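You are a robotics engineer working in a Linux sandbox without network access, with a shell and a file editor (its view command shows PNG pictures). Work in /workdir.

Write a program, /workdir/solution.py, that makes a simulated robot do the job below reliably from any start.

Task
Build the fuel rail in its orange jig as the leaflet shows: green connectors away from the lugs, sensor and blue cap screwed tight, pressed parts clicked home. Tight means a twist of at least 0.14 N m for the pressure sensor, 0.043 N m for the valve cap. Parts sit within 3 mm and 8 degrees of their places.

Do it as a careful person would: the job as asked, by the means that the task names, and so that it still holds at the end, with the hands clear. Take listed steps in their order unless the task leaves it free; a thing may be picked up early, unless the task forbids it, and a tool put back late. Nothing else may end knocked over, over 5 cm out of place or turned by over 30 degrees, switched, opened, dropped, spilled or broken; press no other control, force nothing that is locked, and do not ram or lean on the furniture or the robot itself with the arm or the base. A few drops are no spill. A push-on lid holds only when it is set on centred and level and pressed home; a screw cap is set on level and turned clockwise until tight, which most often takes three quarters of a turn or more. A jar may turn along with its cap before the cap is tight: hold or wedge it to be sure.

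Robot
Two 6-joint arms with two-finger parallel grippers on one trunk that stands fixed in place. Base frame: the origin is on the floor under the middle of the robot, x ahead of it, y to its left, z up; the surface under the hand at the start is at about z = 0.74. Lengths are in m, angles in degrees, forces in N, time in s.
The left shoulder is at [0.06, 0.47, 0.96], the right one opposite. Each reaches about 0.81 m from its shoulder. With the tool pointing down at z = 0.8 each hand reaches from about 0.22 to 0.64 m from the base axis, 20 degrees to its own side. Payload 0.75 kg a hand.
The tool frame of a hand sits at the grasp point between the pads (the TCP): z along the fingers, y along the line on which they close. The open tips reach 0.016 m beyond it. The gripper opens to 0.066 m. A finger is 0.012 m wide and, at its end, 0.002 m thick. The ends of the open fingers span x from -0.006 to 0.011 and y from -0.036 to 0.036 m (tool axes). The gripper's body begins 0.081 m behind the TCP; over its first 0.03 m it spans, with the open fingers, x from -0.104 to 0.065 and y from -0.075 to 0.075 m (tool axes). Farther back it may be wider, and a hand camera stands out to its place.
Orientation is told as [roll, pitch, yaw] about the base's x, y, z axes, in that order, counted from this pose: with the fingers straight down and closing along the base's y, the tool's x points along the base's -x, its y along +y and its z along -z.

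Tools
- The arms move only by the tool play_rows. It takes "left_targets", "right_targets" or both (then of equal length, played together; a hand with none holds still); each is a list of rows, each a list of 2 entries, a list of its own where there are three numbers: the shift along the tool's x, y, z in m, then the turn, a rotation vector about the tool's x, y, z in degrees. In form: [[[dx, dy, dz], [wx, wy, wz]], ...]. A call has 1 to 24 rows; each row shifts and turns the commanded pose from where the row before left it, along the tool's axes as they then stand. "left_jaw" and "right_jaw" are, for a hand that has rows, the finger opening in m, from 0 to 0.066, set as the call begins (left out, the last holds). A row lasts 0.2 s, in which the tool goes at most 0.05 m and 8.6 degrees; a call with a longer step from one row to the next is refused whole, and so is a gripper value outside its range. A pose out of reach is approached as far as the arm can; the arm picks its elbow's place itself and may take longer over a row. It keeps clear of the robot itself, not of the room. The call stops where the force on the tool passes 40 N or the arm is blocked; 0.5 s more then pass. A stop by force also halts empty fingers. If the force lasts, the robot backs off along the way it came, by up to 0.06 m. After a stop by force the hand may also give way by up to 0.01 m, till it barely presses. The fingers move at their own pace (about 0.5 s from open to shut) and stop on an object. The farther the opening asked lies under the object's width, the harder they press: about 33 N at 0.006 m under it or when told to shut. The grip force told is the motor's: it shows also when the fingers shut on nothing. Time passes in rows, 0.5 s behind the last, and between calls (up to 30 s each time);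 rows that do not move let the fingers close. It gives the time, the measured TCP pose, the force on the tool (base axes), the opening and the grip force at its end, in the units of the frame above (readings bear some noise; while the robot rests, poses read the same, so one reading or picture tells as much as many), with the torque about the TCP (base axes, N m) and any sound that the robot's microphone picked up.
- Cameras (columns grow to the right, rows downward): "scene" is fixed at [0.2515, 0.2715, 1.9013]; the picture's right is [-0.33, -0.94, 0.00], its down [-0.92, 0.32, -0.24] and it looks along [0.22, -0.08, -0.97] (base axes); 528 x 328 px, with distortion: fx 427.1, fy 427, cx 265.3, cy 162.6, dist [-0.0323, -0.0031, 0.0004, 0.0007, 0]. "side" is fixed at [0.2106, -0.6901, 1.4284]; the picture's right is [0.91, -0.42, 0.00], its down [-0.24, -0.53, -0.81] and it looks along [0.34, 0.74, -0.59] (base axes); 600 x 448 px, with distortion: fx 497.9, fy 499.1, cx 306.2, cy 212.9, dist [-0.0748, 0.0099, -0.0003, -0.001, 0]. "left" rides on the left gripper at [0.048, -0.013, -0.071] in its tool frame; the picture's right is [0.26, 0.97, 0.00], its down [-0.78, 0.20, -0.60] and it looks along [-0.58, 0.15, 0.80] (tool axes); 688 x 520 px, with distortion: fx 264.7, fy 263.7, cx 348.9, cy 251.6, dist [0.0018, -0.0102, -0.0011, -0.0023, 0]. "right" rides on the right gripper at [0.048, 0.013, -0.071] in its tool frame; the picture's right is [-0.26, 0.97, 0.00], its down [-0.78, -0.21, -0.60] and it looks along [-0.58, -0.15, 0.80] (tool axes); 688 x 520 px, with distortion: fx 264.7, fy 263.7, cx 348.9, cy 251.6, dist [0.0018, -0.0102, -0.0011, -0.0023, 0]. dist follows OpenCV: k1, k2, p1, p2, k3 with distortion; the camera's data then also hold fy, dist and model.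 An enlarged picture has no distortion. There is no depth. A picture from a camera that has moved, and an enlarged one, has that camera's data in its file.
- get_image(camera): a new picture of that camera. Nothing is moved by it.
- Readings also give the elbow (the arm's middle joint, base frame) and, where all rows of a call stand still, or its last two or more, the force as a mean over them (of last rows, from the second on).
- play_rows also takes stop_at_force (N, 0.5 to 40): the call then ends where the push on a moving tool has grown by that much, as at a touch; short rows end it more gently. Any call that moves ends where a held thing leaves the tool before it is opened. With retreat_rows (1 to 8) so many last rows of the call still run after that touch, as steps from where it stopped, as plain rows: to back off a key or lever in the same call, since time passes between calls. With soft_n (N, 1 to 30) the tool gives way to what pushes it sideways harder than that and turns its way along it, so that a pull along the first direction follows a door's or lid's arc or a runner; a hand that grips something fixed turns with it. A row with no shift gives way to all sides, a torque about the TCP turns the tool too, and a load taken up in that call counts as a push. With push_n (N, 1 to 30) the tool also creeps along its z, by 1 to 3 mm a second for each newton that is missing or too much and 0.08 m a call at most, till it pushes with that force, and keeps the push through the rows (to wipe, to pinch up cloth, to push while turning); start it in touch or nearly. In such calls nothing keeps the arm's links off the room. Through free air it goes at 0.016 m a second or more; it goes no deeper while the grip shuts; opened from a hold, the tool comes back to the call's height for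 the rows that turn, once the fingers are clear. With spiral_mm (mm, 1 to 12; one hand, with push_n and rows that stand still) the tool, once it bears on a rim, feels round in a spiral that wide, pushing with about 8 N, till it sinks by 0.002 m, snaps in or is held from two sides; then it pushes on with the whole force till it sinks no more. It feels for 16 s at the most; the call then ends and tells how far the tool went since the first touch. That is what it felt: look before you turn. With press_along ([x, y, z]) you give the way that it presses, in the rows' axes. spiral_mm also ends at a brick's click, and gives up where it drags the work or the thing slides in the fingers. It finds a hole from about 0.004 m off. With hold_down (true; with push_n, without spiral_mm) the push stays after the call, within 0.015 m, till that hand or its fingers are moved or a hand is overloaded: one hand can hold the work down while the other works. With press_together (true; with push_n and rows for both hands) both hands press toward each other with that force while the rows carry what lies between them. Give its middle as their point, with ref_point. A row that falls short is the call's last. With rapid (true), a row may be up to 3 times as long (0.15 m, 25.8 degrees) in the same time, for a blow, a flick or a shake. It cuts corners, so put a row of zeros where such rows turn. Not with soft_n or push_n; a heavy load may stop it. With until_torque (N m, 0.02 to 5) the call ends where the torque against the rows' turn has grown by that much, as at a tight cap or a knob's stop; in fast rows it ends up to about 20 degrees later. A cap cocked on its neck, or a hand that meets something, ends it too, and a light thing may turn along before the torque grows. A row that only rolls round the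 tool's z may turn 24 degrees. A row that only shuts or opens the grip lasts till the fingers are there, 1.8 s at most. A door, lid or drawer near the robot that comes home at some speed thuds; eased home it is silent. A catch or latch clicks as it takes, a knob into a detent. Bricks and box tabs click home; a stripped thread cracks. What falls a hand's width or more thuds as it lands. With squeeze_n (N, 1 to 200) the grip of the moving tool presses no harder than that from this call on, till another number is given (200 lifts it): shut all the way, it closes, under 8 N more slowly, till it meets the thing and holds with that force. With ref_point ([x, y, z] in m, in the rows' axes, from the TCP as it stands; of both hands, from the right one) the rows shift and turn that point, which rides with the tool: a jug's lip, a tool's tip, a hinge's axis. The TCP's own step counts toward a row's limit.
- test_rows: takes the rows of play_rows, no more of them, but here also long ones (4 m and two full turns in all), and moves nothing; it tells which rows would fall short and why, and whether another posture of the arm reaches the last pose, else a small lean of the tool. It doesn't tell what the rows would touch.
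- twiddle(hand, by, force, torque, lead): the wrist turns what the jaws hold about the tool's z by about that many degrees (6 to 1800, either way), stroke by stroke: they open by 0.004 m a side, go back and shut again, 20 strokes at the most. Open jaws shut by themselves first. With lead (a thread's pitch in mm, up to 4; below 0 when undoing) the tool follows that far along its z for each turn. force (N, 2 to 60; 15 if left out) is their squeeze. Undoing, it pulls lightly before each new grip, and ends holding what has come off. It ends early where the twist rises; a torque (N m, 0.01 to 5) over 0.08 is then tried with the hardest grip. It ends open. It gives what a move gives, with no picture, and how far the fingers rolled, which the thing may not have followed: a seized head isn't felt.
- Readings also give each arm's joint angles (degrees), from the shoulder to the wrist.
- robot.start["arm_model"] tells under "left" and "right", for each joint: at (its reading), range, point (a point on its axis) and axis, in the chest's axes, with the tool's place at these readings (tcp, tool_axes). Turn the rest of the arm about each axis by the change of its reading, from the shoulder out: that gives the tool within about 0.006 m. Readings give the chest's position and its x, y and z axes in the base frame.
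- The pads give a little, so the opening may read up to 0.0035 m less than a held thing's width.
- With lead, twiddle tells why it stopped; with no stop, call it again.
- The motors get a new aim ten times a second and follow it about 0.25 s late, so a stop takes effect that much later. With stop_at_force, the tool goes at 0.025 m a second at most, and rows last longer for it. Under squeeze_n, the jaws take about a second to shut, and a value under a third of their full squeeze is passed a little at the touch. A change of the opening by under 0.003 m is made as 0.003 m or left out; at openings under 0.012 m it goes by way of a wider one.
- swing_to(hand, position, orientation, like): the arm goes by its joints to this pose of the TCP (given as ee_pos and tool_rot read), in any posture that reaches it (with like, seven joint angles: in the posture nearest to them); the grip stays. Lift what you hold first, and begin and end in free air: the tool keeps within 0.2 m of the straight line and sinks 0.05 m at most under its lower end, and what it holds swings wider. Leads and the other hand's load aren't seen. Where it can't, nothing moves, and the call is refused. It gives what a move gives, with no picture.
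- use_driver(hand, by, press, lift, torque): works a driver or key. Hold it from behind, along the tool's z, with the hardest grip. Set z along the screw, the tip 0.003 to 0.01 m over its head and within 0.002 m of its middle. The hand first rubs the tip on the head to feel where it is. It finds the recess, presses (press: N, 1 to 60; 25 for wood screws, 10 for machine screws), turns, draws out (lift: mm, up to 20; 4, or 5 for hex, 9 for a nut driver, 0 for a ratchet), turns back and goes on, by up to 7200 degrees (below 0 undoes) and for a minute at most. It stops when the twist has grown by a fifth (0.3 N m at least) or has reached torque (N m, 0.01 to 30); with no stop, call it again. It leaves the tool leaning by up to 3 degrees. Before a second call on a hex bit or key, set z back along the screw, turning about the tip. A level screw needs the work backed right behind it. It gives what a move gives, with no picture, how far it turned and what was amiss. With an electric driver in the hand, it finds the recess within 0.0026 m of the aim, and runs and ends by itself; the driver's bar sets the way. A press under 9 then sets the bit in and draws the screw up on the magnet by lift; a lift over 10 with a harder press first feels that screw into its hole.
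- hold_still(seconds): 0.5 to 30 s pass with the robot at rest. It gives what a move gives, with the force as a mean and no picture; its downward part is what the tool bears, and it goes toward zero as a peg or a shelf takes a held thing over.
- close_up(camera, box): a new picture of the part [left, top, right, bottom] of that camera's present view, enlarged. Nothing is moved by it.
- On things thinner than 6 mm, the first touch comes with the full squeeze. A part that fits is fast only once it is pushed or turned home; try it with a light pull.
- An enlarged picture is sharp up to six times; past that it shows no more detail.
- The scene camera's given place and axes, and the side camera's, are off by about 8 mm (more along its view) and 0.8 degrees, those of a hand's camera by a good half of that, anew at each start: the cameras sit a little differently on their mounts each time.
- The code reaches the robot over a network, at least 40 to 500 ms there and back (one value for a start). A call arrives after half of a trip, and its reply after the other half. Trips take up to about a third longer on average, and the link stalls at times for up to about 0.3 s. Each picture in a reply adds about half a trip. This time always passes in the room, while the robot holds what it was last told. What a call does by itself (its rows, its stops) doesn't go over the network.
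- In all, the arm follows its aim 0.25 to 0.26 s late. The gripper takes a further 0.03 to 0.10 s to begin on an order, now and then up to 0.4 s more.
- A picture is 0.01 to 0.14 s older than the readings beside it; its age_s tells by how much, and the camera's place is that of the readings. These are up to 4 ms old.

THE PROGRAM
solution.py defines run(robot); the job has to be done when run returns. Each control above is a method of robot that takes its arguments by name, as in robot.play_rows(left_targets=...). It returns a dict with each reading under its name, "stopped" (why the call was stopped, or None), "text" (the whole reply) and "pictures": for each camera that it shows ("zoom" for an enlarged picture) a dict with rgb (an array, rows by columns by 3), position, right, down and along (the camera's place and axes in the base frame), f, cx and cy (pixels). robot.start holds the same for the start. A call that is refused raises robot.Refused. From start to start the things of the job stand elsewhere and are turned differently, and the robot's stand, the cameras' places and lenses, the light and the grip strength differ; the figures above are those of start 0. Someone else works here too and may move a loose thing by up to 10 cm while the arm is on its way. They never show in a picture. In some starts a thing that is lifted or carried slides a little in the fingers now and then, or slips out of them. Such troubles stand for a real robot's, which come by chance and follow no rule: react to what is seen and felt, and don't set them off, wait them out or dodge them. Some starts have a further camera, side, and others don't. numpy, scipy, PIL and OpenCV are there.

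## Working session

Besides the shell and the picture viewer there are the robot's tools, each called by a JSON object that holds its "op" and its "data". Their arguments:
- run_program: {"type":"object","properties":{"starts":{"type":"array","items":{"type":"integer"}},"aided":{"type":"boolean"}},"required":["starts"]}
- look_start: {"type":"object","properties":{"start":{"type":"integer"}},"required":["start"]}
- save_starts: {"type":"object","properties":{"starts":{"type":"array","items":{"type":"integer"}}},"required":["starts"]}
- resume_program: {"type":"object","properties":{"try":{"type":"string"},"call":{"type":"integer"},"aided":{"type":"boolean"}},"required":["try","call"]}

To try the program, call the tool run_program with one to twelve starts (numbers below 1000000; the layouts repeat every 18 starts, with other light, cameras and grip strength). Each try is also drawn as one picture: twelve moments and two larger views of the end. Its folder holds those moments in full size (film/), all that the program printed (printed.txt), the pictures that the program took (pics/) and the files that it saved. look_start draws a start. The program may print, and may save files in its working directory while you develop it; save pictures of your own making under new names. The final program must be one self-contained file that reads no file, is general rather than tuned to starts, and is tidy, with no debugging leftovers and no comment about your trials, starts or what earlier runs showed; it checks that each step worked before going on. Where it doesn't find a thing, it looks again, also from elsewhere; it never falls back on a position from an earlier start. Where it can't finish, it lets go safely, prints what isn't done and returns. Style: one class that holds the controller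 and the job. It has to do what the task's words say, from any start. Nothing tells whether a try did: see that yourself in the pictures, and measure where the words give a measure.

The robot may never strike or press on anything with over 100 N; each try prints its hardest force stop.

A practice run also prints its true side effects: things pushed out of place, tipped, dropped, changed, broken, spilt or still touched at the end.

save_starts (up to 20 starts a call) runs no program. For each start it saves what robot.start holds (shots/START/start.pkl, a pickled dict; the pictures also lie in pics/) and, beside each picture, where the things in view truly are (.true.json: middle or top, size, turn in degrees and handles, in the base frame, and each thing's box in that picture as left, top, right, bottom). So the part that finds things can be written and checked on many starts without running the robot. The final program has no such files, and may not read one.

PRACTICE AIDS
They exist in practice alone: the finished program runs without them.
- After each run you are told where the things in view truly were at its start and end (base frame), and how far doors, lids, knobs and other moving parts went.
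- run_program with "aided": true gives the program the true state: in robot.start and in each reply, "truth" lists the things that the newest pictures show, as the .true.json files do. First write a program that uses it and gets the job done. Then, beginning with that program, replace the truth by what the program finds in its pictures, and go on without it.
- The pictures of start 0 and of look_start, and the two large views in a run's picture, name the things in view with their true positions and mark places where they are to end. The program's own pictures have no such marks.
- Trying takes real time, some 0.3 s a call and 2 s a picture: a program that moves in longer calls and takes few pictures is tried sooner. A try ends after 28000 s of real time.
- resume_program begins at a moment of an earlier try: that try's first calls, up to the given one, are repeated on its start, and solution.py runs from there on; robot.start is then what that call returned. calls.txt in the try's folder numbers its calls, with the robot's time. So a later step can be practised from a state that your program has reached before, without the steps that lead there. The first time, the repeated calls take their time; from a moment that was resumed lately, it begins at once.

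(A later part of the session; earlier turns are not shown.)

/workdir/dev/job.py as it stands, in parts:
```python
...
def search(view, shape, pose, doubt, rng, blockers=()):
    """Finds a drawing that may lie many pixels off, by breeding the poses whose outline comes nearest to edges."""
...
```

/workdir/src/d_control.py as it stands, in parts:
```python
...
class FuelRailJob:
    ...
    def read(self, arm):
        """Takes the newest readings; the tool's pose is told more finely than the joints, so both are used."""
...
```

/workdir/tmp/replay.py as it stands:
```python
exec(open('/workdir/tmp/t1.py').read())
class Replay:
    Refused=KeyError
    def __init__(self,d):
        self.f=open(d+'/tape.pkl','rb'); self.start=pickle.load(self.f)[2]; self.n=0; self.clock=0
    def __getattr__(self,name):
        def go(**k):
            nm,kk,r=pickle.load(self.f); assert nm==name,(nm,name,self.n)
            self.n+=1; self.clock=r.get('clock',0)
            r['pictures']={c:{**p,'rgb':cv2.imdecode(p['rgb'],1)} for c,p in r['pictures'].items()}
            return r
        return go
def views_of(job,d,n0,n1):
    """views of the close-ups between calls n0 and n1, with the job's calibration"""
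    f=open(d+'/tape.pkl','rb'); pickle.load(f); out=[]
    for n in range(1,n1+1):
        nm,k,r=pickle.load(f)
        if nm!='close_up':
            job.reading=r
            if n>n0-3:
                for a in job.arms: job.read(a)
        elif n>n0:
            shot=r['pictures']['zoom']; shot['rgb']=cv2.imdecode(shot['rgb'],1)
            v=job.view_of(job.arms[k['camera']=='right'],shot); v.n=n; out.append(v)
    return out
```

{"op": "run_program", "data": {"starts": [173,177,178,180,183,185,189,190,196,198,203,207]}}

```text
start 173: the program ran to its end; ended at 2417 s after 1142 calls; force stops 0; side effects: none; picture: runs/063_start173/film.png
truly, at the start (base frame, m): fuel rail middle [0.602, 0.027, 0.769], turned -84.0 degrees; cushion ring middle [0.595, 0.444, 0.745], turned -53.0 degrees; nozzle cap middle [0.482, 0.544, 0.749], turned -52.0 degrees; cushion ring middle [0.683, 0.382, 0.745], turned 49.0 degrees; nozzle cap middle [0.602, 0.293, 0.749], turned -56.0 degrees; cushion ring middle [0.35, 0.167, 0.745], turned 157.0 degrees; nozzle cap middle [0.259, 0.295, 0.749], turned -12.0 degrees; cushion ring middle [0.667, 0.46, 0.745], turned 8.0 degrees; nozzle cap middle [0.358, 0.396, 0.749], turned 179.0 degrees; fuel injector middle [0.495, 0.248, 0.756], turned 0.0 degrees; fuel injector middle [0.329, 0.287, 0.748], turned 119.0 degrees; fuel injector middle [0.446, 0.402, 0.748], turned 94.0 degrees; fuel injector middle [0.71, 0.377, 0.754], turned -10.0 degrees; pressure sensor middle [0.441, -0.191, 0.752], turned 38.0 degrees; pulse damper middle [0.633, -0.272, 0.756], turned -61.0 degrees; mounting bush middle [0.52, -0.189, 0.749], turned -1.0 degrees
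truly, at the end (base frame, m): fuel rail middle [0.469, 0.051, 0.795], turned -90.0 degrees; cushion ring middle [0.456, 0.097, 0.847], turned -86.0 degrees; nozzle cap middle [0.456, 0.19, 0.861], turned -81.0 degrees; cushion ring middle [0.456, 0.004, 0.847], turned 87.0 degrees; nozzle cap middle [0.455, 0.005, 0.861], turned -61.0 degrees; cushion ring middle [0.456, 0.19, 0.847], turned 174.0 degrees; nozzle cap middle [0.455, -0.089, 0.861], turned -147.0 degrees; cushion ring middle [0.455, -0.089, 0.847], turned -40.0 degrees; nozzle cap middle [0.455, 0.097, 0.861], turned -151.0 degrees; fuel injector middle [0.446, 0.004, 0.826], turned -90.0 degrees; fuel injector middle [0.446, 0.19, 0.826], turned -90.0 degrees; fuel injector middle [0.446, 0.097, 0.826], turned -90.0 degrees; fuel injector middle [0.446, -0.089, 0.826], turned -90.0 degrees; pressure sensor middle [0.455, 0.051, 0.808], turned -68.0 degrees; pulse damper middle [0.455, -0.042, 0.801], turned -16.0 degrees; mounting bush middle [0.481, 0.144, 0.779], turned 0.0 degrees
The fuel rail is built.

start 177: the program ran to its end; ended at 1728 s after 944 calls; force stops 0; side effects: none; picture: runs/063_start177/film.png
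truly, at the start (base frame, m): fuel rail middle [0.617, 0.099, 0.769], turned -89.0 degrees; cushion ring middle [0.293, 0.447, 0.745], turned -150.0 degrees; nozzle cap middle [0.599, 0.48, 0.749], turned 71.0 degrees; cushion ring middle [0.503, 0.539, 0.745], turned -99.0 degrees; nozzle cap middle [0.594, 0.334, 0.749], turned -24.0 degrees; cushion ring middle [0.587, 0.594, 0.745], turned -10.0 degrees; nozzle cap middle [0.306, 0.491, 0.749], turned -63.0 degrees; cushion ring middle [0.692, 0.559, 0.745], turned -36.0 degrees; nozzle cap middle [0.316, 0.349, 0.749], turned 14.0 degrees; fuel injector middle [0.43, 0.348, 0.756], turned -21.0 degrees; fuel injector middle [0.516, 0.348, 0.755], turned -17.0 degrees; fuel injector middle [0.677, 0.517, 0.748], turned -60.0 degrees; fuel injector middle [0.517, 0.199, 0.755], turned 3.0 degrees; pressure sensor middle [0.375, -0.124, 0.752], turned 149.0 degrees; pulse damper middle [0.657, -0.217, 0.756], turned -116.0 degrees; mounting bush middle [0.416, 0.158, 0.757], turned 56.0 degrees
truly, at the end (base frame, m): fuel rail middle [0.468, 0.15, 0.795], turned -90.0 degrees; cushion ring middle [0.455, 0.103, 0.847], turned -148.0 degrees; nozzle cap middle [0.455, 0.103, 0.861], turned 71.0 degrees; cushion ring middle [0.455, 0.289, 0.847], turned -87.0 degrees; nozzle cap middle [0.454, 0.289, 0.861], turned -24.0 degrees; cushion ring middle [0.455, 0.196, 0.847], turned -12.0 degrees; nozzle cap middle [0.455, 0.01, 0.861], turned 160.0 degrees; cushion ring middle [0.455, 0.01, 0.847], turned -93.0 degrees; nozzle cap middle [0.455, 0.196, 0.861], turned 45.0 degrees; fuel injector middle [0.445, 0.103, 0.826], turned -90.0 degrees; fuel injector middle [0.445, 0.196, 0.826], turned -89.0 degrees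; fuel injector middle [0.445, 0.289, 0.826], turned -89.0 degrees; fuel injector middle [0.445, 0.01, 0.826], turned -89.0 degrees; pressure sensor middle [0.455, 0.15, 0.808], turned 170.0 degrees; pulse damper middle [0.455, 0.057, 0.801], turned -133.0 degrees; mounting bush middle [0.481, 0.057, 0.779], turned -30.0 degrees
The fuel rail is built.

start 178: the program ran to its end; ended at 2431 s after 1003 calls; force stops 0; side effects: none; picture: runs/063_start178/film.png
truly, at the start (base frame, m): fuel rail middle [0.608, -0.188, 0.769], turned -88.0 degrees; cushion ring middle [0.669, 0.199, 0.745], turned -151.0 degrees; nozzle cap middle [0.551, 0.028, 0.749], turned -4.0 degrees; cushion ring middle [0.375, 0.163, 0.745], turned 105.0 degrees; nozzle cap middle [0.288, 0.213, 0.749], turned 156.0 degrees; cushion ring middle [0.53, -0.104, 0.745], turned 89.0 degrees; nozzle cap middle [0.433, 0.033, 0.749], turned 139.0 degrees; cushion ring middle [0.437, 0.173, 0.745], turned -125.0 degrees; nozzle cap middle [0.408, -0.033, 0.749], turned 18.0 degrees; fuel injector middle [0.688, 0.107, 0.748], turned -15.0 degrees; fuel injector middle [0.613, 0.154, 0.748], turned 103.0 degrees; fuel injector middle [0.496, -0.23, 0.756], turned -80.0 degrees; fuel injector middle [0.356, -0.143, 0.748], turned -178.0 degrees; pressure sensor middle [0.572, -0.556, 0.752], turned -16.0 degrees; pulse damper middle [0.631, -0.576, 0.756], turned 58.0 degrees; mounting bush middle [0.554, -0.443, 0.749], turned -11.0 degrees
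truly, at the end (base frame, m): fuel rail middle [0.468, -0.201, 0.795], turned -90.0 degrees; cushion ring middle [0.455, -0.061, 0.847], turned 31.0 degrees; nozzle cap middle [0.455, -0.247, 0.861], turned -33.0 degrees; cushion ring middle [0.455, -0.34, 0.847], turned 40.0 degrees; nozzle cap middle [0.455, -0.061, 0.861], turned 96.0 degrees; cushion ring middle [0.455, -0.154, 0.847], turned 29.0 degrees; nozzle cap middle [0.455, -0.154, 0.861], turned 111.0 degrees; cushion ring middle [0.455, -0.247, 0.847], turned 168.0 degrees; nozzle cap middle [0.455, -0.34, 0.861], turned -15.0 degrees; fuel injector middle [0.445, -0.34, 0.826], turned -90.0 degrees; fuel injector middle [0.445, -0.154, 0.826], turned -90.0 degrees; fuel injector middle [0.445, -0.061, 0.826], turned -91.0 degrees; fuel injector middle [0.445, -0.247, 0.826], turned -90.0 degrees; pressure sensor middle [0.455, -0.201, 0.808], turned 64.0 degrees; pulse damper middle [0.455, -0.294, 0.801], turned 133.0 degrees; mounting bush middle [0.481, -0.108, 0.779], turned -10.0 degrees
The fuel rail is built.

start 180: the program ran to its end; ended at 1575 s after 809 calls; force stops 0; side effects: none; picture: runs/063_start180/film.png
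truly, at the start (base frame, m): fuel rail middle [0.651, 0.078, 0.769], turned -92.0 degrees; cushion ring middle [0.419, 0.633, 0.745], turned -69.0 degrees; nozzle cap middle [0.299, 0.193, 0.749], turned 174.0 degrees; cushion ring middle [0.304, 0.501, 0.745], turned -59.0 degrees; nozzle cap middle [0.716, 0.389, 0.749], turned -104.0 degrees; cushion ring middle [0.407, 0.381, 0.745], turned 162.0 degrees; nozzle cap middle [0.467, 0.475, 0.749], turned -146.0 degrees; cushion ring middle [0.358, 0.268, 0.745], turned 109.0 degrees; nozzle cap middle [0.678, 0.458, 0.749], turned 116.0 degrees; fuel injector middle [0.4, 0.186, 0.748], turned 147.0 degrees; fuel injector middle [0.495, 0.054, 0.756], turned 116.0 degrees; fuel injector middle [0.597, 0.461, 0.748], turned 35.0 degrees; fuel injector middle [0.419, 0.126, 0.748], turned -84.0 degrees; pressure sensor middle [0.621, -0.342, 0.752], turned -95.0 degrees; pulse damper middle [0.577, 0.14, 0.756], turned -104.0 degrees; mounting bush middle [0.612, -0.294, 0.749], turned -178.0 degrees
truly, at the end (base frame, m): fuel rail middle [0.518, 0.101, 0.795], turned -90.0 degrees; cushion ring middle [0.504, 0.147, 0.847], turned -64.0 degrees; nozzle cap middle [0.299, 0.193, 0.749], turned 174.0 degrees; cushion ring middle [0.304, 0.501, 0.745], turned -59.0 degrees; nozzle cap middle [0.716, 0.389, 0.749], turned -104.0 degrees; cushion ring middle [0.504, 0.241, 0.847], turned 174.0 degrees; nozzle cap middle [0.467, 0.475, 0.749], turned -146.0 degrees; cushion ring middle [0.503, 0.056, 0.865], turned 170.0 degrees; nozzle cap middle [0.678, 0.458, 0.749], turned 116.0 degrees; fuel injector middle [0.495, 0.054, 0.826], turned -91.0 degrees; fuel injector middle [0.495, 0.24, 0.826], turned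 -91.0 degrees; fuel injector middle [0.495, 0.147, 0.826], turned -90.0 degrees; fuel injector middle [0.495, -0.039, 0.826], turned -91.0 degrees; pressure sensor middle [0.505, 0.101, 0.808], turned 165.0 degrees; pulse damper middle [0.505, 0.008, 0.801], turned -75.0 degrees; mounting bush middle [0.531, 0.008, 0.779], turned -158.0 degrees
Not done: ring, ring, nozzle cap, nozzle cap, nozzle cap, nozzle cap.

start 183: the program ran to its end; ended at 2096 s after 957 calls; force stops 0; side effects: none; picture: runs/063_start183/film.png
truly, at the start (base frame, m): fuel rail middle [0.6, -0.099, 0.769], turned -94.0 degrees; cushion ring middle [0.288, 0.002, 0.745], turned -7.0 degrees; nozzle cap middle [0.495, 0.335, 0.749], turned 33.0 degrees; cushion ring middle [0.606, 0.286, 0.745], turned 96.0 degrees; nozzle cap middle [0.672, 0.248, 0.749], turned -31.0 degrees; cushion ring middle [0.339, 0.253, 0.745], turned 99.0 degrees; nozzle cap middle [0.273, 0.199, 0.749], turned 138.0 degrees; cushion ring middle [0.515, 0.184, 0.745], turned 116.0 degrees; nozzle cap middle [0.428, 0.228, 0.749], turned 83.0 degrees; fuel injector middle [0.648, 0.18, 0.752], turned 78.0 degrees; fuel injector middle [0.437, -0.097, 0.756], turned -75.0 degrees; fuel injector middle [0.433, 0.084, 0.751], turned 7.0 degrees; fuel injector middle [0.719, 0.274, 0.748], turned 103.0 degrees; pressure sensor middle [0.513, -0.614, 0.752], turned 62.0 degrees; pulse damper middle [0.358, -0.392, 0.756], turned -144.0 degrees; mounting bush middle [0.553, -0.268, 0.749], turned 151.0 degrees
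truly, at the end (base frame, m): fuel rail middle [0.468, -0.151, 0.795], turned -90.0 degrees; cushion ring middle [0.455, -0.012, 0.847], turned 14.0 degrees; nozzle cap middle [0.455, -0.012, 0.861], turned -28.0 degrees; cushion ring middle [0.455, -0.29, 0.847], turned 29.0 degrees; nozzle cap middle [0.454, -0.291, 0.861], turned -121.0 degrees; cushion ring middle [0.455, -0.104, 0.847], turned 21.0 degrees; nozzle cap middle [0.455, -0.197, 0.861], turned 108.0 degrees; cushion ring middle [0.455, -0.197, 0.847], turned 107.0 degrees; nozzle cap middle [0.455, -0.104, 0.861], turned 23.0 degrees; fuel injector middle [0.445, -0.197, 0.826], turned -90.0 degrees; fuel injector middle [0.445, -0.011, 0.826], turned -90.0 degrees; fuel injector middle [0.445, -0.104, 0.826], turned -90.0 degrees; fuel injector middle [0.445, -0.29, 0.826], turned -91.0 degrees; pressure sensor middle [0.455, -0.151, 0.808], turned 81.0 degrees; pulse damper middle [0.455, -0.244, 0.801], turned -159.0 degrees; mounting bush middle [0.481, -0.244, 0.779], turned -103.0 degrees
The fuel rail is built.

start 185: the program ran to its end; ended at 1417 s after 694 calls; force stops 0; side effects: none; picture: runs/063_start185/film.png
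truly, at the start (base frame, m): fuel rail middle [0.66, 0.145, 0.769], turned -89.0 degrees; cushion ring middle [0.346, 0.194, 0.745], turned 117.0 degrees; nozzle cap middle [0.36, 0.453, 0.749], turned 93.0 degrees; cushion ring middle [0.284, 0.483, 0.745], turned 124.0 degrees; nozzle cap middle [0.427, 0.256, 0.749], turned -19.0 degrees; cushion ring middle [0.574, 0.038, 0.745], turned 4.0 degrees; nozzle cap middle [0.602, 0.254, 0.749], turned -172.0 degrees; cushion ring middle [0.378, 0.522, 0.745], turned 110.0 degrees; nozzle cap middle [0.525, 0.34, 0.749], turned -120.0 degrees; fuel injector middle [0.615, 0.446, 0.748], turned 127.0 degrees; fuel injector middle [0.613, 0.497, 0.748], turned -67.0 degrees; fuel injector middle [0.701, 0.545, 0.748], turned -60.0 degrees; fuel injector middle [0.699, 0.404, 0.751], turned 28.0 degrees; pressure sensor middle [0.41, 0.036, 0.752], turned -100.0 degrees; pulse damper middle [0.553, -0.059, 0.764], turned 43.0 degrees; mounting bush middle [0.421, -0.111, 0.749], turned 61.0 degrees
truly, at the end (base frame, m): fuel rail middle [0.518, 0.1, 0.795], turned -90.0 degrees; cushion ring middle [0.346, 0.194, 0.745], turned 117.0 degrees; nozzle cap middle [0.36, 0.453, 0.749], turned 93.0 degrees; cushion ring middle [0.284, 0.483, 0.745], turned 124.0 degrees; nozzle cap middle [0.427, 0.256, 0.749], turned -19.0 degrees; cushion ring middle [0.37, -0.098, 0.745], turned -39.0 degrees; nozzle cap middle [0.602, 0.254, 0.749], turned -172.0 degrees; cushion ring middle [0.378, 0.522, 0.745], turned 110.0 degrees; nozzle cap middle [0.525, 0.34, 0.749], turned -120.0 degrees; fuel injector middle [0.615, 0.446, 0.748], turned 127.0 degrees; fuel injector middle [0.613, 0.497, 0.748], turned -67.0 degrees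; fuel injector middle [0.701, 0.545, 0.748], turned -60.0 degrees; fuel injector middle [0.699, 0.404, 0.751], turned 28.0 degrees; pressure sensor middle [0.505, 0.1, 0.808], turned -165.0 degrees; pulse damper middle [0.505, 0.007, 0.801], turned 58.0 degrees; mounting bush middle [0.714, -0.017, 0.749], turned 171.0 degrees
Not done: bush, injector, injector, injector, injector, ring, ring, ring, ring, nozzle cap, nozzle cap, nozzle cap, nozzle cap.

start 189: the program ran to its end; ended at 1829 s after 938 calls; force stops 0; side effects: none; picture: runs/063_start189/film.png
truly, at the start (base frame, m): fuel rail middle [0.628, 0.07, 0.769], turned -100.0 degrees; cushion ring middle [0.374, 0.533, 0.745], turned -67.0 degrees; nozzle cap middle [0.329, 0.337, 0.749], turned -116.0 degrees; cushion ring middle [0.758, 0.55, 0.745], turned -1.0 degrees; nozzle cap middle [0.305, 0.3, 0.749], turned 164.0 degrees; cushion ring middle [0.68, 0.597, 0.745], turned -180.0 degrees; nozzle cap middle [0.326, 0.412, 0.749], turned 170.0 degrees; cushion ring middle [0.34, 0.16, 0.745], turned 161.0 degrees; nozzle cap middle [0.413, 0.34, 0.749], turned 99.0 degrees; fuel injector middle [0.683, 0.338, 0.748], turned -60.0 degrees; fuel injector middle [0.488, 0.155, 0.756], turned 73.0 degrees; fuel injector middle [0.713, 0.477, 0.748], turned -40.0 degrees; fuel injector middle [0.296, 0.46, 0.748], turned 165.0 degrees; pressure sensor middle [0.522, -0.029, 0.76], turned 95.0 degrees; pulse damper middle [0.603, -0.147, 0.756], turned -161.0 degrees; mounting bush middle [0.708, -0.196, 0.749], turned 57.0 degrees
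truly, at the end (base frame, m): fuel rail middle [0.519, 0.1, 0.795], turned -90.0 degrees; cushion ring middle [0.506, 0.147, 0.847], turned -51.0 degrees; nozzle cap middle [0.506, 0.054, 0.861], turned -73.0 degrees; cushion ring middle [0.505, -0.039, 0.847], turned 96.0 degrees; nozzle cap middle [0.506, 0.146, 0.861], turned -121.0 degrees; cushion ring middle [0.506, 0.053, 0.847], turned 119.0 degrees; nozzle cap middle [0.505, -0.039, 0.861], turned 110.0 degrees; cushion ring middle [0.505, 0.239, 0.847], turned -166.0 degrees; nozzle cap middle [0.506, 0.239, 0.861], turned 115.0 degrees; fuel injector middle [0.496, 0.054, 0.826], turned -90.0 degrees; fuel injector middle [0.496, 0.239, 0.826], turned -89.0 degrees; fuel injector middle [0.496, -0.039, 0.826], turned -91.0 degrees; fuel injector middle [0.496, 0.147, 0.826], turned -90.0 degrees; pressure sensor middle [0.505, 0.1, 0.808], turned -173.0 degrees; pulse damper middle [0.505, 0.007, 0.801], turned -11.0 degrees; mounting bush middle [0.531, 0.007, 0.779], turned -169.0 degrees
The fuel rail is built.

start 190: the program ran to its end; ended at 2468 s after 1022 calls; force stops 0; side effects: none; picture: runs/063_start190/film.png
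truly, at the start (base frame, m): fuel rail middle [0.652, -0.174, 0.769], turned 91.0 degrees; cushion ring middle [0.504, 0.037, 0.745], turned -158.0 degrees; nozzle cap middle [0.623, 0.048, 0.749], turned 44.0 degrees; cushion ring middle [0.353, 0.13, 0.745], turned -41.0 degrees; nozzle cap middle [0.547, 0.052, 0.749], turned 83.0 degrees; cushion ring middle [0.488, 0.156, 0.745], turned -31.0 degrees; nozzle cap middle [0.604, 0.207, 0.749], turned 102.0 degrees; cushion ring middle [0.562, 0.175, 0.745], turned -149.0 degrees; nozzle cap middle [0.51, 0.2, 0.749], turned 151.0 degrees; fuel injector middle [0.721, 0.273, 0.748], turned 28.0 degrees; fuel injector middle [0.474, -0.139, 0.756], turned -150.0 degrees; fuel injector middle [0.406, -0.001, 0.748], turned -52.0 degrees; fuel injector middle [0.324, 0.137, 0.753], turned 123.0 degrees; pressure sensor middle [0.513, -0.329, 0.76], turned 81.0 degrees; pulse damper middle [0.52, -0.263, 0.764], turned -66.0 degrees; mounting bush middle [0.606, -0.332, 0.749], turned 97.0 degrees
truly, at the end (base frame, m): fuel rail middle [0.518, -0.2, 0.795], turned -90.0 degrees; cushion ring middle [0.504, -0.34, 0.847], turned 173.0 degrees; nozzle cap middle [0.504, -0.34, 0.861], turned -48.0 degrees; cushion ring middle [0.505, -0.06, 0.847], turned -62.0 degrees; nozzle cap middle [0.505, -0.247, 0.861], turned 68.0 degrees; cushion ring middle [0.505, -0.154, 0.847], turned -93.0 degrees; nozzle cap middle [0.505, -0.154, 0.861], turned 24.0 degrees; cushion ring middle [0.505, -0.246, 0.847], turned -168.0 degrees; nozzle cap middle [0.504, -0.06, 0.861], turned 105.0 degrees; fuel injector middle [0.495, -0.34, 0.826], turned -90.0 degrees; fuel injector middle [0.495, -0.061, 0.826], turned -91.0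 degrees; fuel injector middle [0.495, -0.154, 0.826], turned -90.0 degrees; fuel injector middle [0.495, -0.247, 0.826], turned -90.0 degrees; pressure sensor middle [0.505, -0.2, 0.808], turned 75.0 degrees; pulse damper middle [0.505, -0.293, 0.801], turned -66.0 degrees; mounting bush middle [0.531, -0.107, 0.779], turned 34.0 degrees
The fuel rail is built.

start 196: the program ran to its end; ended at 2002 s after 1020 calls; force stops 0; side effects: none; picture: runs/063_start196/film.png
truly, at the start (base frame, m): fuel rail middle [0.608, -0.188, 0.769], turned -88.0 degrees; cushion ring middle [0.669, 0.199, 0.745], turned -151.0 degrees; nozzle cap middle [0.551, 0.028, 0.749], turned -4.0 degrees; cushion ring middle [0.375, 0.163, 0.745], turned 105.0 degrees; nozzle cap middle [0.288, 0.213, 0.749], turned 156.0 degrees; cushion ring middle [0.53, -0.104, 0.745], turned 89.0 degrees; nozzle cap middle [0.433, 0.033, 0.749], turned 139.0 degrees; cushion ring middle [0.437, 0.173, 0.745], turned -125.0 degrees; nozzle cap middle [0.408, -0.033, 0.749], turned 18.0 degrees; fuel injector middle [0.688, 0.107, 0.748], turned -15.0 degrees; fuel injector middle [0.613, 0.154, 0.748], turned 103.0 degrees; fuel injector middle [0.496, -0.23, 0.756], turned -80.0 degrees; fuel injector middle [0.356, -0.143, 0.748], turned -178.0 degrees; pressure sensor middle [0.572, -0.556, 0.752], turned -16.0 degrees; pulse damper middle [0.631, -0.576, 0.756], turned 58.0 degrees; mounting bush middle [0.554, -0.443, 0.749], turned -11.0 degrees
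truly, at the end (base frame, m): fuel rail middle [0.468, -0.2, 0.795], turned -90.0 degrees; cushion ring middle [0.455, -0.06, 0.847], turned -128.0 degrees; nozzle cap middle [0.454, -0.247, 0.861], turned -50.0 degrees; cushion ring middle [0.455, -0.34, 0.847], turned 28.0 degrees; nozzle cap middle [0.455, -0.061, 0.861], turned 127.0 degrees; cushion ring middle [0.455, -0.154, 0.847], turned 24.0 degrees; nozzle cap middle [0.455, -0.153, 0.861], turned 106.0 degrees; cushion ring middle [0.455, -0.247, 0.847], turned -165.0 degrees; nozzle cap middle [0.454, -0.34, 0.861], turned -27.0 degrees; fuel injector middle [0.445, -0.34, 0.826], turned -90.0 degrees; fuel injector middle [0.445, -0.154, 0.826], turned -91.0 degrees; fuel injector middle [0.445, -0.061, 0.826], turned -90.0 degrees; fuel injector middle [0.445, -0.247, 0.826], turned -90.0 degrees; pressure sensor middle [0.455, -0.2, 0.808], turned 82.0 degrees; pulse damper middle [0.455, -0.293, 0.801], turned 133.0 degrees; mounting bush middle [0.481, -0.107, 0.779], turned -168.0 degrees
The fuel rail is built.

start 198: the program ran to its end; ended at 1808 s after 933 calls; force stops 0; side effects: none; picture: runs/063_start198/film.png
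truly, at the start (base frame, m): fuel rail middle [0.651, 0.078, 0.769], turned -92.0 degrees; cushion ring middle [0.419, 0.633, 0.745], turned -69.0 degrees; nozzle cap middle [0.299, 0.193, 0.749], turned 174.0 degrees; cushion ring middle [0.304, 0.501, 0.745], turned -59.0 degrees; nozzle cap middle [0.716, 0.389, 0.749], turned -104.0 degrees; cushion ring middle [0.407, 0.381, 0.745], turned 162.0 degrees; nozzle cap middle [0.467, 0.475, 0.749], turned -146.0 degrees; cushion ring middle [0.358, 0.268, 0.745], turned 109.0 degrees; nozzle cap middle [0.678, 0.458, 0.749], turned 116.0 degrees; fuel injector middle [0.4, 0.186, 0.748], turned 147.0 degrees; fuel injector middle [0.495, 0.054, 0.756], turned 116.0 degrees; fuel injector middle [0.597, 0.461, 0.748], turned 35.0 degrees; fuel injector middle [0.419, 0.126, 0.748], turned -84.0 degrees; pressure sensor middle [0.621, -0.342, 0.752], turned -95.0 degrees; pulse damper middle [0.577, 0.14, 0.756], turned -104.0 degrees; mounting bush middle [0.612, -0.294, 0.749], turned -178.0 degrees
truly, at the end (base frame, m): fuel rail middle [0.519, 0.1, 0.795], turned -90.0 degrees; cushion ring middle [0.505, 0.24, 0.847], turned -108.0 degrees; nozzle cap middle [0.505, 0.24, 0.861], turned -142.0 degrees; cushion ring middle [0.505, -0.038, 0.847], turned -104.0 degrees; nozzle cap middle [0.505, -0.039, 0.861], turned -179.0 degrees; cushion ring middle [0.506, 0.147, 0.847], turned -176.0 degrees; nozzle cap middle [0.505, 0.147, 0.861], turned -128.0 degrees; cushion ring middle [0.506, 0.054, 0.847], turned 157.0 degrees; nozzle cap middle [0.506, 0.054, 0.861], turned 71.0 degrees; fuel injector middle [0.496, -0.039, 0.826], turned -90.0 degrees; fuel injector middle [0.496, 0.24, 0.826], turned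 -90.0 degrees; fuel injector middle [0.496, 0.054, 0.826], turned -90.0 degrees; fuel injector middle [0.496, 0.147, 0.826], turned -90.0 degrees; pressure sensor middle [0.505, 0.1, 0.808], turned 19.0 degrees; pulse damper middle [0.505, 0.007, 0.801], turned -75.0 degrees; mounting bush middle [0.531, 0.007, 0.779], turned -131.0 degrees
The fuel rail is built.

start 203: the program ran to its end; ended at 2302 s after 1052 calls; force stops 0; side effects: none; picture: runs/063_start203/film.png
truly, at the start (base frame, m): fuel rail middle [0.66, 0.145, 0.769], turned -89.0 degrees; cushion ring middle [0.346, 0.193, 0.745], turned 117.0 degrees; nozzle cap middle [0.361, 0.453, 0.749], turned 93.0 degrees; cushion ring middle [0.284, 0.482, 0.745], turned 124.0 degrees; nozzle cap middle [0.427, 0.256, 0.749], turned -19.0 degrees; cushion ring middle [0.574, 0.038, 0.745], turned 4.0 degrees; nozzle cap middle [0.602, 0.254, 0.749], turned -172.0 degrees; cushion ring middle [0.378, 0.522, 0.745], turned 110.0 degrees; nozzle cap middle [0.526, 0.34, 0.749], turned -120.0 degrees; fuel injector middle [0.615, 0.446, 0.748], turned 127.0 degrees; fuel injector middle [0.613, 0.497, 0.748], turned -67.0 degrees; fuel injector middle [0.701, 0.544, 0.748], turned -60.0 degrees; fuel injector middle [0.699, 0.404, 0.751], turned 28.0 degrees; pressure sensor middle [0.41, 0.036, 0.752], turned -100.0 degrees; pulse damper middle [0.553, -0.059, 0.764], turned 43.0 degrees; mounting bush middle [0.421, -0.111, 0.749], turned 61.0 degrees
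truly, at the end (base frame, m): fuel rail middle [0.518, 0.101, 0.795], turned -90.0 degrees; cushion ring middle [0.505, 0.24, 0.847], turned 170.0 degrees; nozzle cap middle [0.505, 0.24, 0.861], turned 125.0 degrees; cushion ring middle [0.505, 0.054, 0.847], turned 174.0 degrees; nozzle cap middle [0.505, -0.038, 0.861], turned -68.0 degrees; cushion ring middle [0.506, -0.039, 0.847], turned -1.0 degrees; nozzle cap middle [0.505, 0.054, 0.861], turned -159.0 degrees; cushion ring middle [0.505, 0.147, 0.847], turned 120.0 degrees; nozzle cap middle [0.505, 0.148, 0.861], turned -104.0 degrees; fuel injector middle [0.495, 0.147, 0.826], turned -91.0 degrees; fuel injector middle [0.495, 0.24, 0.826], turned -90.0 degrees; fuel injector middle [0.495, 0.054, 0.826], turned -90.0 degrees; fuel injector middle [0.495, -0.039, 0.826], turned -90.0 degrees; pressure sensor middle [0.505, 0.101, 0.808], turned 170.0 degrees; pulse damper middle [0.505, 0.008, 0.801], turned 89.0 degrees; mounting bush middle [0.531, 0.008, 0.779], turned 75.0 degrees
The fuel rail is built.

start 207: the program ran to its end; ended at 1871 s after 1009 calls; force stops 0; side effects: none; picture: runs/063_start207/film.png
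truly, at the start (base frame, m): fuel rail middle [0.628, 0.07, 0.769], turned -100.0 degrees; cushion ring middle [0.374, 0.533, 0.745], turned -67.0 degrees; nozzle cap middle [0.329, 0.337, 0.749], turned -116.0 degrees; cushion ring middle [0.758, 0.55, 0.745], turned -1.0 degrees; nozzle cap middle [0.305, 0.3, 0.749], turned 164.0 degrees; cushion ring middle [0.68, 0.597, 0.745], turned -180.0 degrees; nozzle cap middle [0.326, 0.412, 0.749], turned 170.0 degrees; cushion ring middle [0.34, 0.16, 0.745], turned 161.0 degrees; nozzle cap middle [0.413, 0.34, 0.749], turned 99.0 degrees; fuel injector middle [0.683, 0.338, 0.748], turned -60.0 degrees; fuel injector middle [0.488, 0.155, 0.756], turned 73.0 degrees; fuel injector middle [0.713, 0.477, 0.748], turned -40.0 degrees; fuel injector middle [0.296, 0.46, 0.748], turned 165.0 degrees; pressure sensor middle [0.522, -0.029, 0.76], turned 95.0 degrees; pulse damper middle [0.603, -0.147, 0.756], turned -161.0 degrees; mounting bush middle [0.708, -0.196, 0.749], turned 57.0 degrees
truly, at the end (base frame, m): fuel rail middle [0.518, 0.1, 0.795], turned -90.0 degrees; cushion ring middle [0.505, 0.147, 0.847], turned -177.0 degrees; nozzle cap middle [0.504, 0.147, 0.861], turned 171.0 degrees; cushion ring middle [0.505, -0.039, 0.847], turned -135.0 degrees; nozzle cap middle [0.505, 0.053, 0.861], turned -117.0 degrees; cushion ring middle [0.504, 0.053, 0.847], turned 121.0 degrees; nozzle cap middle [0.505, -0.039, 0.861], turned 98.0 degrees; cushion ring middle [0.505, 0.24, 0.847], turned -155.0 degrees; nozzle cap middle [0.505, 0.24, 0.861], turned 115.0 degrees; fuel injector middle [0.495, 0.147, 0.826], turned -90.0 degrees; fuel injector middle [0.495, 0.24, 0.826], turned -90.0 degrees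; fuel injector middle [0.495, -0.04, 0.826], turned -89.0 degrees; fuel injector middle [0.495, 0.054, 0.826], turned -90.0 degrees; pressure sensor middle [0.505, 0.1, 0.808], turned 166.0 degrees; pulse damper middle [0.505, 0.007, 0.801], turned -16.0 degrees; mounting bush middle [0.531, 0.007, 0.779], turned -149.0 degrees
The fuel rail is built.
```

```bash
cd /workdir; for d in runs/063_*; do echo "== $d $(tail -1 $d/printed.txt | cut -c1-60)"; grep -E "Traceback|Error|FAILED|LOST|REFIT|PRESS|STAND UP|its limit|LOWER|heard: [^s]|missing \['|SHOVE " $d/log.txt | sed 's/ t=[0-9]* cpu=[0-9]*//' | cut -c1-90 | head -12; done
```

```text
== runs/063_start173 The fuel rail is built.
#485 PRESS bush [-0.1 -0.2 57. ] [ 0.2 -0.1  1.1]
   #789 play_rows: heard: thud
#795 LOST ring
#801 surveyed; missing ['ring'] rss 331 204
#810 surveyed; missing ['ring'] rss 331 201
#886 REFIT ring
#938 LOST ring
#944 surveyed; missing ['ring'] rss 331 204
#990 LOST ring
#1071 LOST nozzle cap
== runs/063_start177 The fuel rail is built.
#472 LOST injector
#507 LOST injector
#528 LOST injector
== runs/063_start178 The fuel rail is built.
#614   close_on left w 16.7 end 1 lean -100 open 26.0 FAILED q [59. 54. 53. -1. 86. 25.]
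#683   close_on right w 15.6 end 0 lean 0 open 25.1 FAILED q [ 53.   7. 109.  20.  27. -22
#686 LOST injector
== runs/063_start180 Not done: ring, ring, nozzle cap, nozzle cap, nozzle cap, no
#162 LOST inlet cap
#489 STAND UP [-24.9  -0.3  51.3] [ 3.2 -0.3  5.2]
#500 PRESS bush [ 0.2  0.1 57. ] [ 0.  -0.2  1. ]
#807 checkpoint ring FAILED
== runs/063_start183 The fuel rail is built.
#300 LOST sensor
#675 PRESS ring [ 15.4 -17.1  52.1] [-0.4  0.4 18. ]
#723 PRESS ring [23.6 -5.1 51.6] [-0.5 -0.1 18.7]
== runs/063_start185 Not done: bush, injector, injector, injector, injector, ring
#157 LOST inlet cap
#506 STAND UP [-24.4   3.7  51.4] [ 3.  -0.3  5.4]
#521 LOST bush
#537 SHOVE bush [127.8 208.1   9. ] room inf
#549 SHOVE bush [127.9 208.    9.2] room inf
#562 SHOVE bush [127.2 207.7   9.5] room inf
#576 SHOVE bush [128.  208.1   9.5] room inf
#591 SHOVE bush [128.  207.    9.2] room inf
#605 SHOVE bush [127.4 207.9   9.1] room inf
#614 SHOVE bush [127.9 207.7   8.9] room inf
#627 SHOVE bush [127.5 208.2   8.9] room inf
#636 SHOVE bush [127.3 208.1   8.8] room inf
== runs/063_start189 The fuel rail is built.
#499 STAND UP [-20.9   2.8  53. ] [ 2.5 -0.9  5.1]
#508 PRESS bush [-0.  0. 57.] [-0.2 -0.2  1. ]
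#719 PRESS ring [  3.  -18.9  53.7] [-1.   0.3 17.2]
== runs/063_start190 The fuel rail is built.
#136 LOST sensor
#589 LOST injector
#774 PRESS ring [-13.6 -15.9  53. ] [ 1.8  0.4 16.1]
== runs/063_start196 The fuel rail is built.
#276 LOST sensor
#389 REFIT sensor
== runs/063_start198 The fuel rail is built.
#496 STAND UP [-25.1  -1.8  51.2] [ 2.9 -0.3  5. ]
#507 REFIT bush
#507 PRESS bush [ 0.  0. 57.] [ 0.  -0.2  0.9]
== runs/063_start203 The fuel rail is built.
#146 LOST rail
#483   close_on right w 9.8 end 1 lean -80 open 19.1 FAILED q [ 43.  38.  85.   5.  50. -2
#486 LOST bush
#524 STAND UP [-25.2  -0.2  51.1] [ 3.1 -0.2  5.1]
#539 LOST bush
#572 LOST bush
#613 REFIT bush
#613 STAND UP [-20.2   1.5  53.3] [ 2.6 -0.9  4.8]
#624 PRESS bush [ 0.  0. 57.] [-0.1  0.   1.2]
== runs/063_start207 The fuel rail is built.
#515 STAND UP [-19.5   1.2  53.6] [ 2.4 -0.8  4.8]
#524 PRESS bush [ 0.1 -0.1 57. ] [-0.1 -0.1  1.1]
#821 PRESS ring [-19.6 -14.   51.6] [ 0.8  0.5 17.7]
```

```bash
cd /workdir; sed 's/ t=[0-9]* cpu=[0-9]*//' runs/063_start180/log.txt | awk '/#7[3-9][0-9] |#80[0-9] /' | cut -c1-170 | tail -32; for s in 185 203; do echo == $s; sed 's/ t=[0-9]* cpu=[0-9]*//' runs/063_start$s/log.txt | grep -m1 -B7 -A9 "STAND UP" | cut -c1-170; done; sed -i "s|^for d,n,ok in .*|for d,n,ok in (('063_start180',489,1),('063_start185',506,0),('063_start189',499,1),('063_start198',496,1),('063_start203',524,0),('063_start203',613,1),('063_start207',515,1)):|; s/range(1,n+9)/range(1,n+14)/" tmp/su.py; python3 tmp/su.py
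```

```text
#787   follow injector f0787_108.jpg merit 0.46 [-0.7 -0.4  0.1] [-0.1 -0.  -0.4]
#787   follow ring f0787_109.jpg merit 0.75 [  0.5  -0.1 -18.8] [-0.3  0.3 -0.1]
#787   inspect 0.75 [ 0.5 -0.1  0.2] lean 0.4 spin -0.1
#787 checkpoint ring DONE
#787 STEP ring [46.5  0. ]
#787 take ring [-168.1 -146.4   -0.2] tilt 0
#789   follow ring f0789_110.jpg merit 0.82 [ 0.3  0.2 -0. ] [ 0. -0. -0.]
#792   close_on left w 21.0 end 0 lean 10 open 19.6 [-0.2  0.5] q [ 30.  25. 122.  16.  30. -78.]
#795   follow ring f0795_111.jpg merit 0.67 [ 1.   1.5 -1.4] [-0.3 -1.6  0.2]
#795   follow injector f0795_112.jpg merit 0.80 [-0.5 -0.2  0. ] [ 0.1  0.1 -0.6]
#797   follow ring f0797_113.jpg merit 0.68 [ 0.1  0.1 -0.2] [-0.  -0.3  0. ]
#797   follow injector f0797_114.jpg merit 0.75 [-0.5 -0.2  0. ] [ 0.1  0.2 -0.6]
#804   push left at [ 0.5 -0.5 24.5] 3:18.9 3:15.3 3:14.9 5:8.5 no click [-1.   0.   8.5] open 20.2 q [44. 55. 38. -3. 79. -4.]
#807   follow injector f0807_115.jpg merit 0.71 [-0.5 -0.4  0. ] [-0.1  0.1 -0.6]
#807   follow ring f0807_116.jpg merit 0.49 [-0.1  1.1  5.3] [ 0.6  0.2 -0.2]
#807   follow ring f0807_117.jpg merit 0.77 [-1.4 -1.5  0.4] [  12.4   11.2 -139.4]
#807   inspect 0.77 [ 0.7  0.7 18.8] lean 34.5 spin -135.8
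#807 take ring [-401.2 -200.8    0.2] tilt 0
#807 take ring [ 47.2   0.7 120.8] tilt 34
#807 take ring [-401.2 -200.8    0.2] tilt 0
#807 take ring [ 47.2   0.7 120.8] tilt 34
#807 take ring [ 47.2   0.7 120.8] tilt 34
#807 take ring [ 47.2   0.7 120.8] tilt 34
#807 take ring [ 47.2   0.7 120.8] tilt 34
#807 take ring [-401.2 -200.8    0.2] tilt 0
#807 take ring [-401.2 -200.8    0.2] tilt 0
#807 take ring [ 47.2   0.7 120.8] tilt 34
#807 take ring [ 47.2   0.7 120.8] tilt 34
#807 take ring [-401.2 -200.8    0.2] tilt 0
#807 take ring [-401.2 -200.8    0.2] tilt 0
#807 take ring [-401.2 -200.8    0.2] tilt 0
#807 checkpoint ring FAILED
== 185
#485   follow rail f0485_53.jpg merit 0.67 [0.2 0.6 0.3] [-0.   0.1  0.1]
#500   push left at [ 0.1 -1.4  3.1] 3:-0.2 3:-0.3 5:-0.3 no click [ 0.1 -0.5  0.8] open 16.5 q [41. 60. 43. 11. 56. 66.]
#505   look_at bush right covered [0.31 0.  ] -> 0.00
#506   follow rail f0506_54.jpg merit 0.77 [ 0.5 -0.   0.3] [-0.  0. -0.]
#506   follow bush f0506_55.jpg merit 0.39 [-2.8  0.5  4.5] [-1.1 -5.8  1.7]
#506   follow bush f0506_56.jpg merit 0.78 [-3.9  0.4  0.5] [ 10.4   5.  177.6]
#506   inspect 0.78 [ 3.  -0.3  5.4] lean 25.6 spin 174.5
#506 STAND UP [-24.4   3.7  51.4] [ 3.  -0.3  5.4]
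#516   look_at bush left covered [0.69 0.23] -> 0.00
#517   follow rail f0517_57.jpg merit 0.75 [0.9 0.4 0.3] [-0.   0.  -0.1]
#517   follow bush f0517_58.jpg merit 0.05 [ 1.5 -1.  -6.6] [  39.6   -5.  -174.6]
#517   follow bush f0517_59.jpg merit 0.12 [-4.  -0.1  0.4] [   3.9   -5.  -137.8]
#517   inspect 0.12 [3.2 3.4 6.2] lean 33.8 spin -131.7
#518   look_at bush left covered [0.   0.23] -> 0.00
#519   follow rail f0519_60.jpg merit 0.76 [0.9 0.3 0.4] [ 0.   0.  -0.1]
#519   follow bush f0519_61.jpg merit 0.05 [ 0.5 -0.2  0.1] [-0.   0.2 -0. ]
#519   follow bush f0519_62.jpg merit 0.09 [0.2 0.1 0.3] [-1.  -0.1  0.7]
== 203
#512   follow rail f0512_83.jpg merit 0.78 [-0.1 -0.   0.4] [-0.   0.1 -0. ]
#518   push left at [ 0.4 -0.7  3.5] 3:3.2 5:0.2 5:-0.1 no click [ 0.1 -0.2  0. ] open 16.5 q [41. 61. 42. 11. 57. 66.]
#523   look_at bush right covered [0.31 0.08] -> 0.00
#524   follow rail f0524_84.jpg merit 0.76 [-0.1  0.2  0.5] [ 0.   0.1 -0.1]
#524   follow bush f0524_85.jpg merit 0.40 [-2.3 -0.3  4.1] [ 0.3 -5.6 59.8]
#524   follow bush f0524_86.jpg merit 0.67 [-3.9 -0.3  0.1] [  -9.5   -0.2 -178.9]
#524   inspect 0.67 [ 3.1 -0.2  5.1] lean 26.2 spin -174.5
#524 STAND UP [-25.2  -0.2  51.1] [ 3.1 -0.2  5.1]
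#534   look_at bush left covered [0.62 0.23] -> 0.00
#535   follow rail f0535_87.jpg merit 0.79 [0.1 0.3 0.2] [ 0.1  0.  -0.1]
#535   follow bush f0535_88.jpg merit 0.08 [0.2 0.3 1. ] [0. 0. 0.]
#535   follow bush f0535_89.jpg merit 0.14 [-3.3 -0.6  0.7] [   2.    -1.  -138.1]
#535   inspect 0.14 [3.5 3.3 6.4] lean 33.2 spin -132.9
#536   look_at bush left covered [0.   0.23] -> 0.00
#537   follow rail f0537_90.jpg merit 0.77 [0.1 0.3 0.2] [ 0.   0.  -0.2]
#537   follow bush f0537_91.jpg merit 0.09 [0.7 0.2 0.7] [-0.1  0.1  0.1]
#537   follow bush f0537_92.jpg merit 0.13 [-1.9 -1.5  0.2] [ -0.2   2.4 -94.2]
063_start180 1 494 [-18.7   2.1  15.7]  | 496 [-18.5  -1.6   9.9]  | 497 [-9.4 -0.4 11.2]  z [ 0.4  0.2 -0.9] y [-0.9  0.3 -0.3]
063_start185 0 511 [-17.2   3.4  15.3]  | 513 [-18.8   3.4  11. ]  | 514 [-9.2  1.6 12.3]  z [ 0.3  0.4 -0.9] y [-1.   0.1 -0.3]
063_start189 1 504 [-18.1   2.4  13.3]  | 505 [-9.2  2.  13.4]  z [ 0.3  0.3 -0.9] y [-0.9  0.2 -0.3]
063_start198 1 501 [-17.6  -0.6  15.7]  | 503 [-17.5  -1.5  11.7]  | 504 [-9.9 -1.1 10.1]  z [ 0.3  0.3 -0.9] y [-1.   0.1 -0.3]
063_start203 0 529 [-19.2   0.5  15.9]  | 531 [-18.9  -0.1  11.3]  | 532 [-8.7  1.3 14.4]  z [ 0.4  0.3 -0.9] y [-0.9  0.2 -0.3]
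063_start203 1 618 [-16.6   2.1  17.5]  | 620 [-16.5   2.7  13.3]  | 621 [-8.3  1.6 14.9]  z [ 0.4  0.3 -0.9] y [-0.9  0.1 -0.3]
063_start207 1 520 [-16.8  -0.4  12.2]  | 521 [-9.2  1.9 11. ]  z [ 0.4  0.3 -0.9] y [-0.9  0.  -0.4]
```

```bash
cd /workdir; python3 - <<'E'
import glob,re
for b in ('057','058','059','060','061','062','063'):
    n=0; bad=[]; ends=[]
    for f in sorted(glob.glob('runs/%s_*/log.txt'%b)):
        L=open(f).read().splitlines(); kind=None; mode=None
        for i,l in enumerate(L):
            m=re.search(r' STEP (\w+)',l)
            if m: kind=m[1]; mode='fit'
            if ' PRESS ' in l: mode='press'
            if ' take ' in l: mode='fit'
            if kind=='ring' and mode=='fit' and ' push ' in l:
                nxt=next((x for x in L[i+1:i+12] if ' inspect ' in x or ' push ' in x),'')
                if ' inspect ' not in nxt: continue
                n+=1; m=re.search(r'inspect (\S+) \[(.*)\] lean (\S+)',nxt); z=float(m[2].split()[2])
                if z>3 or float(m[1])<0.45: bad.append(f[5:17]+' '+l[l.index('push')+5:][:105]+' -> z%.0f l%s m%s'%(z,m[3],m[1]))
    print(b,n,len(bad)); print(*['   '+x for x in bad],sep='\n')
E
for v in 9 10 11; do grep -hE "^PUSHES|^RIM" src_bak$v/d_control.py; done
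```

```text
057 0 0

058 40 0

059 48 1
   059_start108 left at [-0.2  0.6 25.5] 3:19.4 3:15.9 3:14.5 3:14.4 5:12.7 5:10.6 5:10.3 7:10.2 no click [ 0.5  0.1 10.3 -> z15 l8.1 m0.71
060 40 2
   060_start128 left at [-0.4  0.4 23.8] 3:20.0 3:17.3 3:15.1 3:14.3 5:10.4 5:7.8 5:6.4 5:4.7 5:2.8 5:-4.7 no click [-2.2 -> z17 l19.4 m0.67
   060_start131 left at [ 0.2  0.3 24.3] 3:21.8 3:17.5 3:14.3 3:13.7 5:10.0 5:8.0 5:5.9 5:-6.2 no click [-3.2 -2.1 -6. ]  -> z16 l11.1 m0.46
061 44 2
   061_start152 right at [ 0.2  0.4 24.2] 3:21.2 3:21.1 5:20.5 7:18.6 7:12.6 7:5.1 7:3.1 7:3.0 no click [ 1.5 -0.2  1.1]  -> z17 l13.4 m0.70
   061_start153 left at [ 0.8  0.3 28.7] 3:23.7 3:23.2 5:22.5 7:17.3 7:8.8 7:5.1 7:-7.1 no click [-2.7 -2.5 -6.9] open 16 -> z14 l6.2 m0.48
062 42 5
   062_start158 right at [ 0.7  1.  26. ] 3:22.0 3:20.7 3:19.8 5:13.5 no click [ 0.7 -0.4 13.4] open 20.2 q [43. 56. 35.  -> z17 l25.2 m0.75
   062_start159 left at [ 0.3  0.1 25.6] 3:21.7 3:21.2 5:14.6 5:12.4 no click [-0.2 -0.6 12.5] open 20.8 q [48. 42. 63.   -> z19 l41.7 m0.68
   062_start161 right at [-0.9 -0.6 24.9] 3:22.6 3:20.2 3:19.4 5:12.7 no click [ 2.1 -1.3 11.4] open 20.4 q [ 43.  46.  5 -> z16 l21.5 m0.65
   062_start161 right at [ 0.3 -0.2 24.9] 3:22.2 3:19.3 3:17.6 3:16.1 3:14.5 3:13.8 no click [ 0.2  0.3 13.7] open 19.7 q -> z19 l33.8 m0.66
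   062_start170 left at [-0.2  0.7 24.4] 3:20.8 3:16.2 3:13.9 no click [-0.7 -0.9 13.6] open 20.7 q [49. 46. 56. -1. 62.  -> z17 l19.1 m0.82
063 47 10
   063_start173 left at [-10.2  -8.5  26.8] 3:20.8 3:18.3 3:14.2 3:9.1 no click [-6.9 -5.8 13.5] open 18.6 q [ 51.  58.   -> z8 l0.0 m0.08
   063_start173 left at [ 0.6  0.5 27.3] 3:22.6 3:21.4 3:21.0 5:15.4 5:14.1 5:10.6 no click [-0.7 -0.6 10.5] open 19.8 q  -> z17 l19.2 m0.63
   063_start173 left at [-9.7 -7.7 28.3] 3:22.5 3:18.2 3:16.1 3:13.6 no click [-6.5 -6.  14.1] open 19.4 q [52. 57. 32. - -> z14 l0.0 m0.10
   063_start180 left at [ 0.5 -0.5 24.5] 3:18.9 3:15.3 3:14.9 5:8.5 no click [-1.   0.   8.5] open 20.2 q [44. 55. 38. -3 -> z19 l34.5 m0.77
   063_start183 right at [-0.8 -0.  27.1] 3:26.7 5:23.2 5:20.6 5:15.2 5:13.9 no click [-0.3  0.7 13.4] open 20.5 q [49. 5 -> z18 l23.8 m0.81
   063_start183 right at [-0.6  0.2 26.3] 3:26.3 5:21.0 5:13.9 no click [ 1.6 -0.4 13.6] open 20.9 q [ 42.  44.  58.   2. -> z19 l25.1 m0.80
   063_start189 left at [-0.5  0.6 25.6] 3:22.3 3:18.2 3:14.3 3:10.5 no click [ 0.  -0.4 10.5] open 19.8 q [28. 35. 75. - -> z17 l19.6 m0.76
   063_start189 right at [-0.1 -0.2 26.6] 3:20.4 3:16.4 3:15.5 5:13.9 no click [-0.7 -0.1 14.2] open 20.2 q [44. 47. 54.  -> z19 l43.9 m0.71
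   063_start190 right at [ 0.6 -0.2 29.5] 3:25.0 3:21.1 3:22.8 5:20.4 5:15.2 5:12.1 no click [ 0.3 -1.3 11.7] open 20.5 q -> z16 l21.5 m0.66
   063_start207 left at [-0.2 -0.4 25.2] 3:20.7 3:21.1 5:19.7 5:14.0 no click [-1.6  0.  14.1] open 20.0 q [ 42.  44.  59 -> z18 l25.0 m0.78
PUSHES = {'rail': 9, 'valve cap': 7, 'sensor': 7, 'ring': 7, 'nozzle cap': 7}
RIM = 1.3
PUSHES = {'rail': 9, 'valve cap': 7, 'sensor': 7, 'ring': 7, 'nozzle cap': 7}
RIM = 1.3
PUSHES = {'rail': 9, 'valve cap': 7, 'sensor': 7, 'ring': 7, 'nozzle cap': 7}
RIM = 1.3
```

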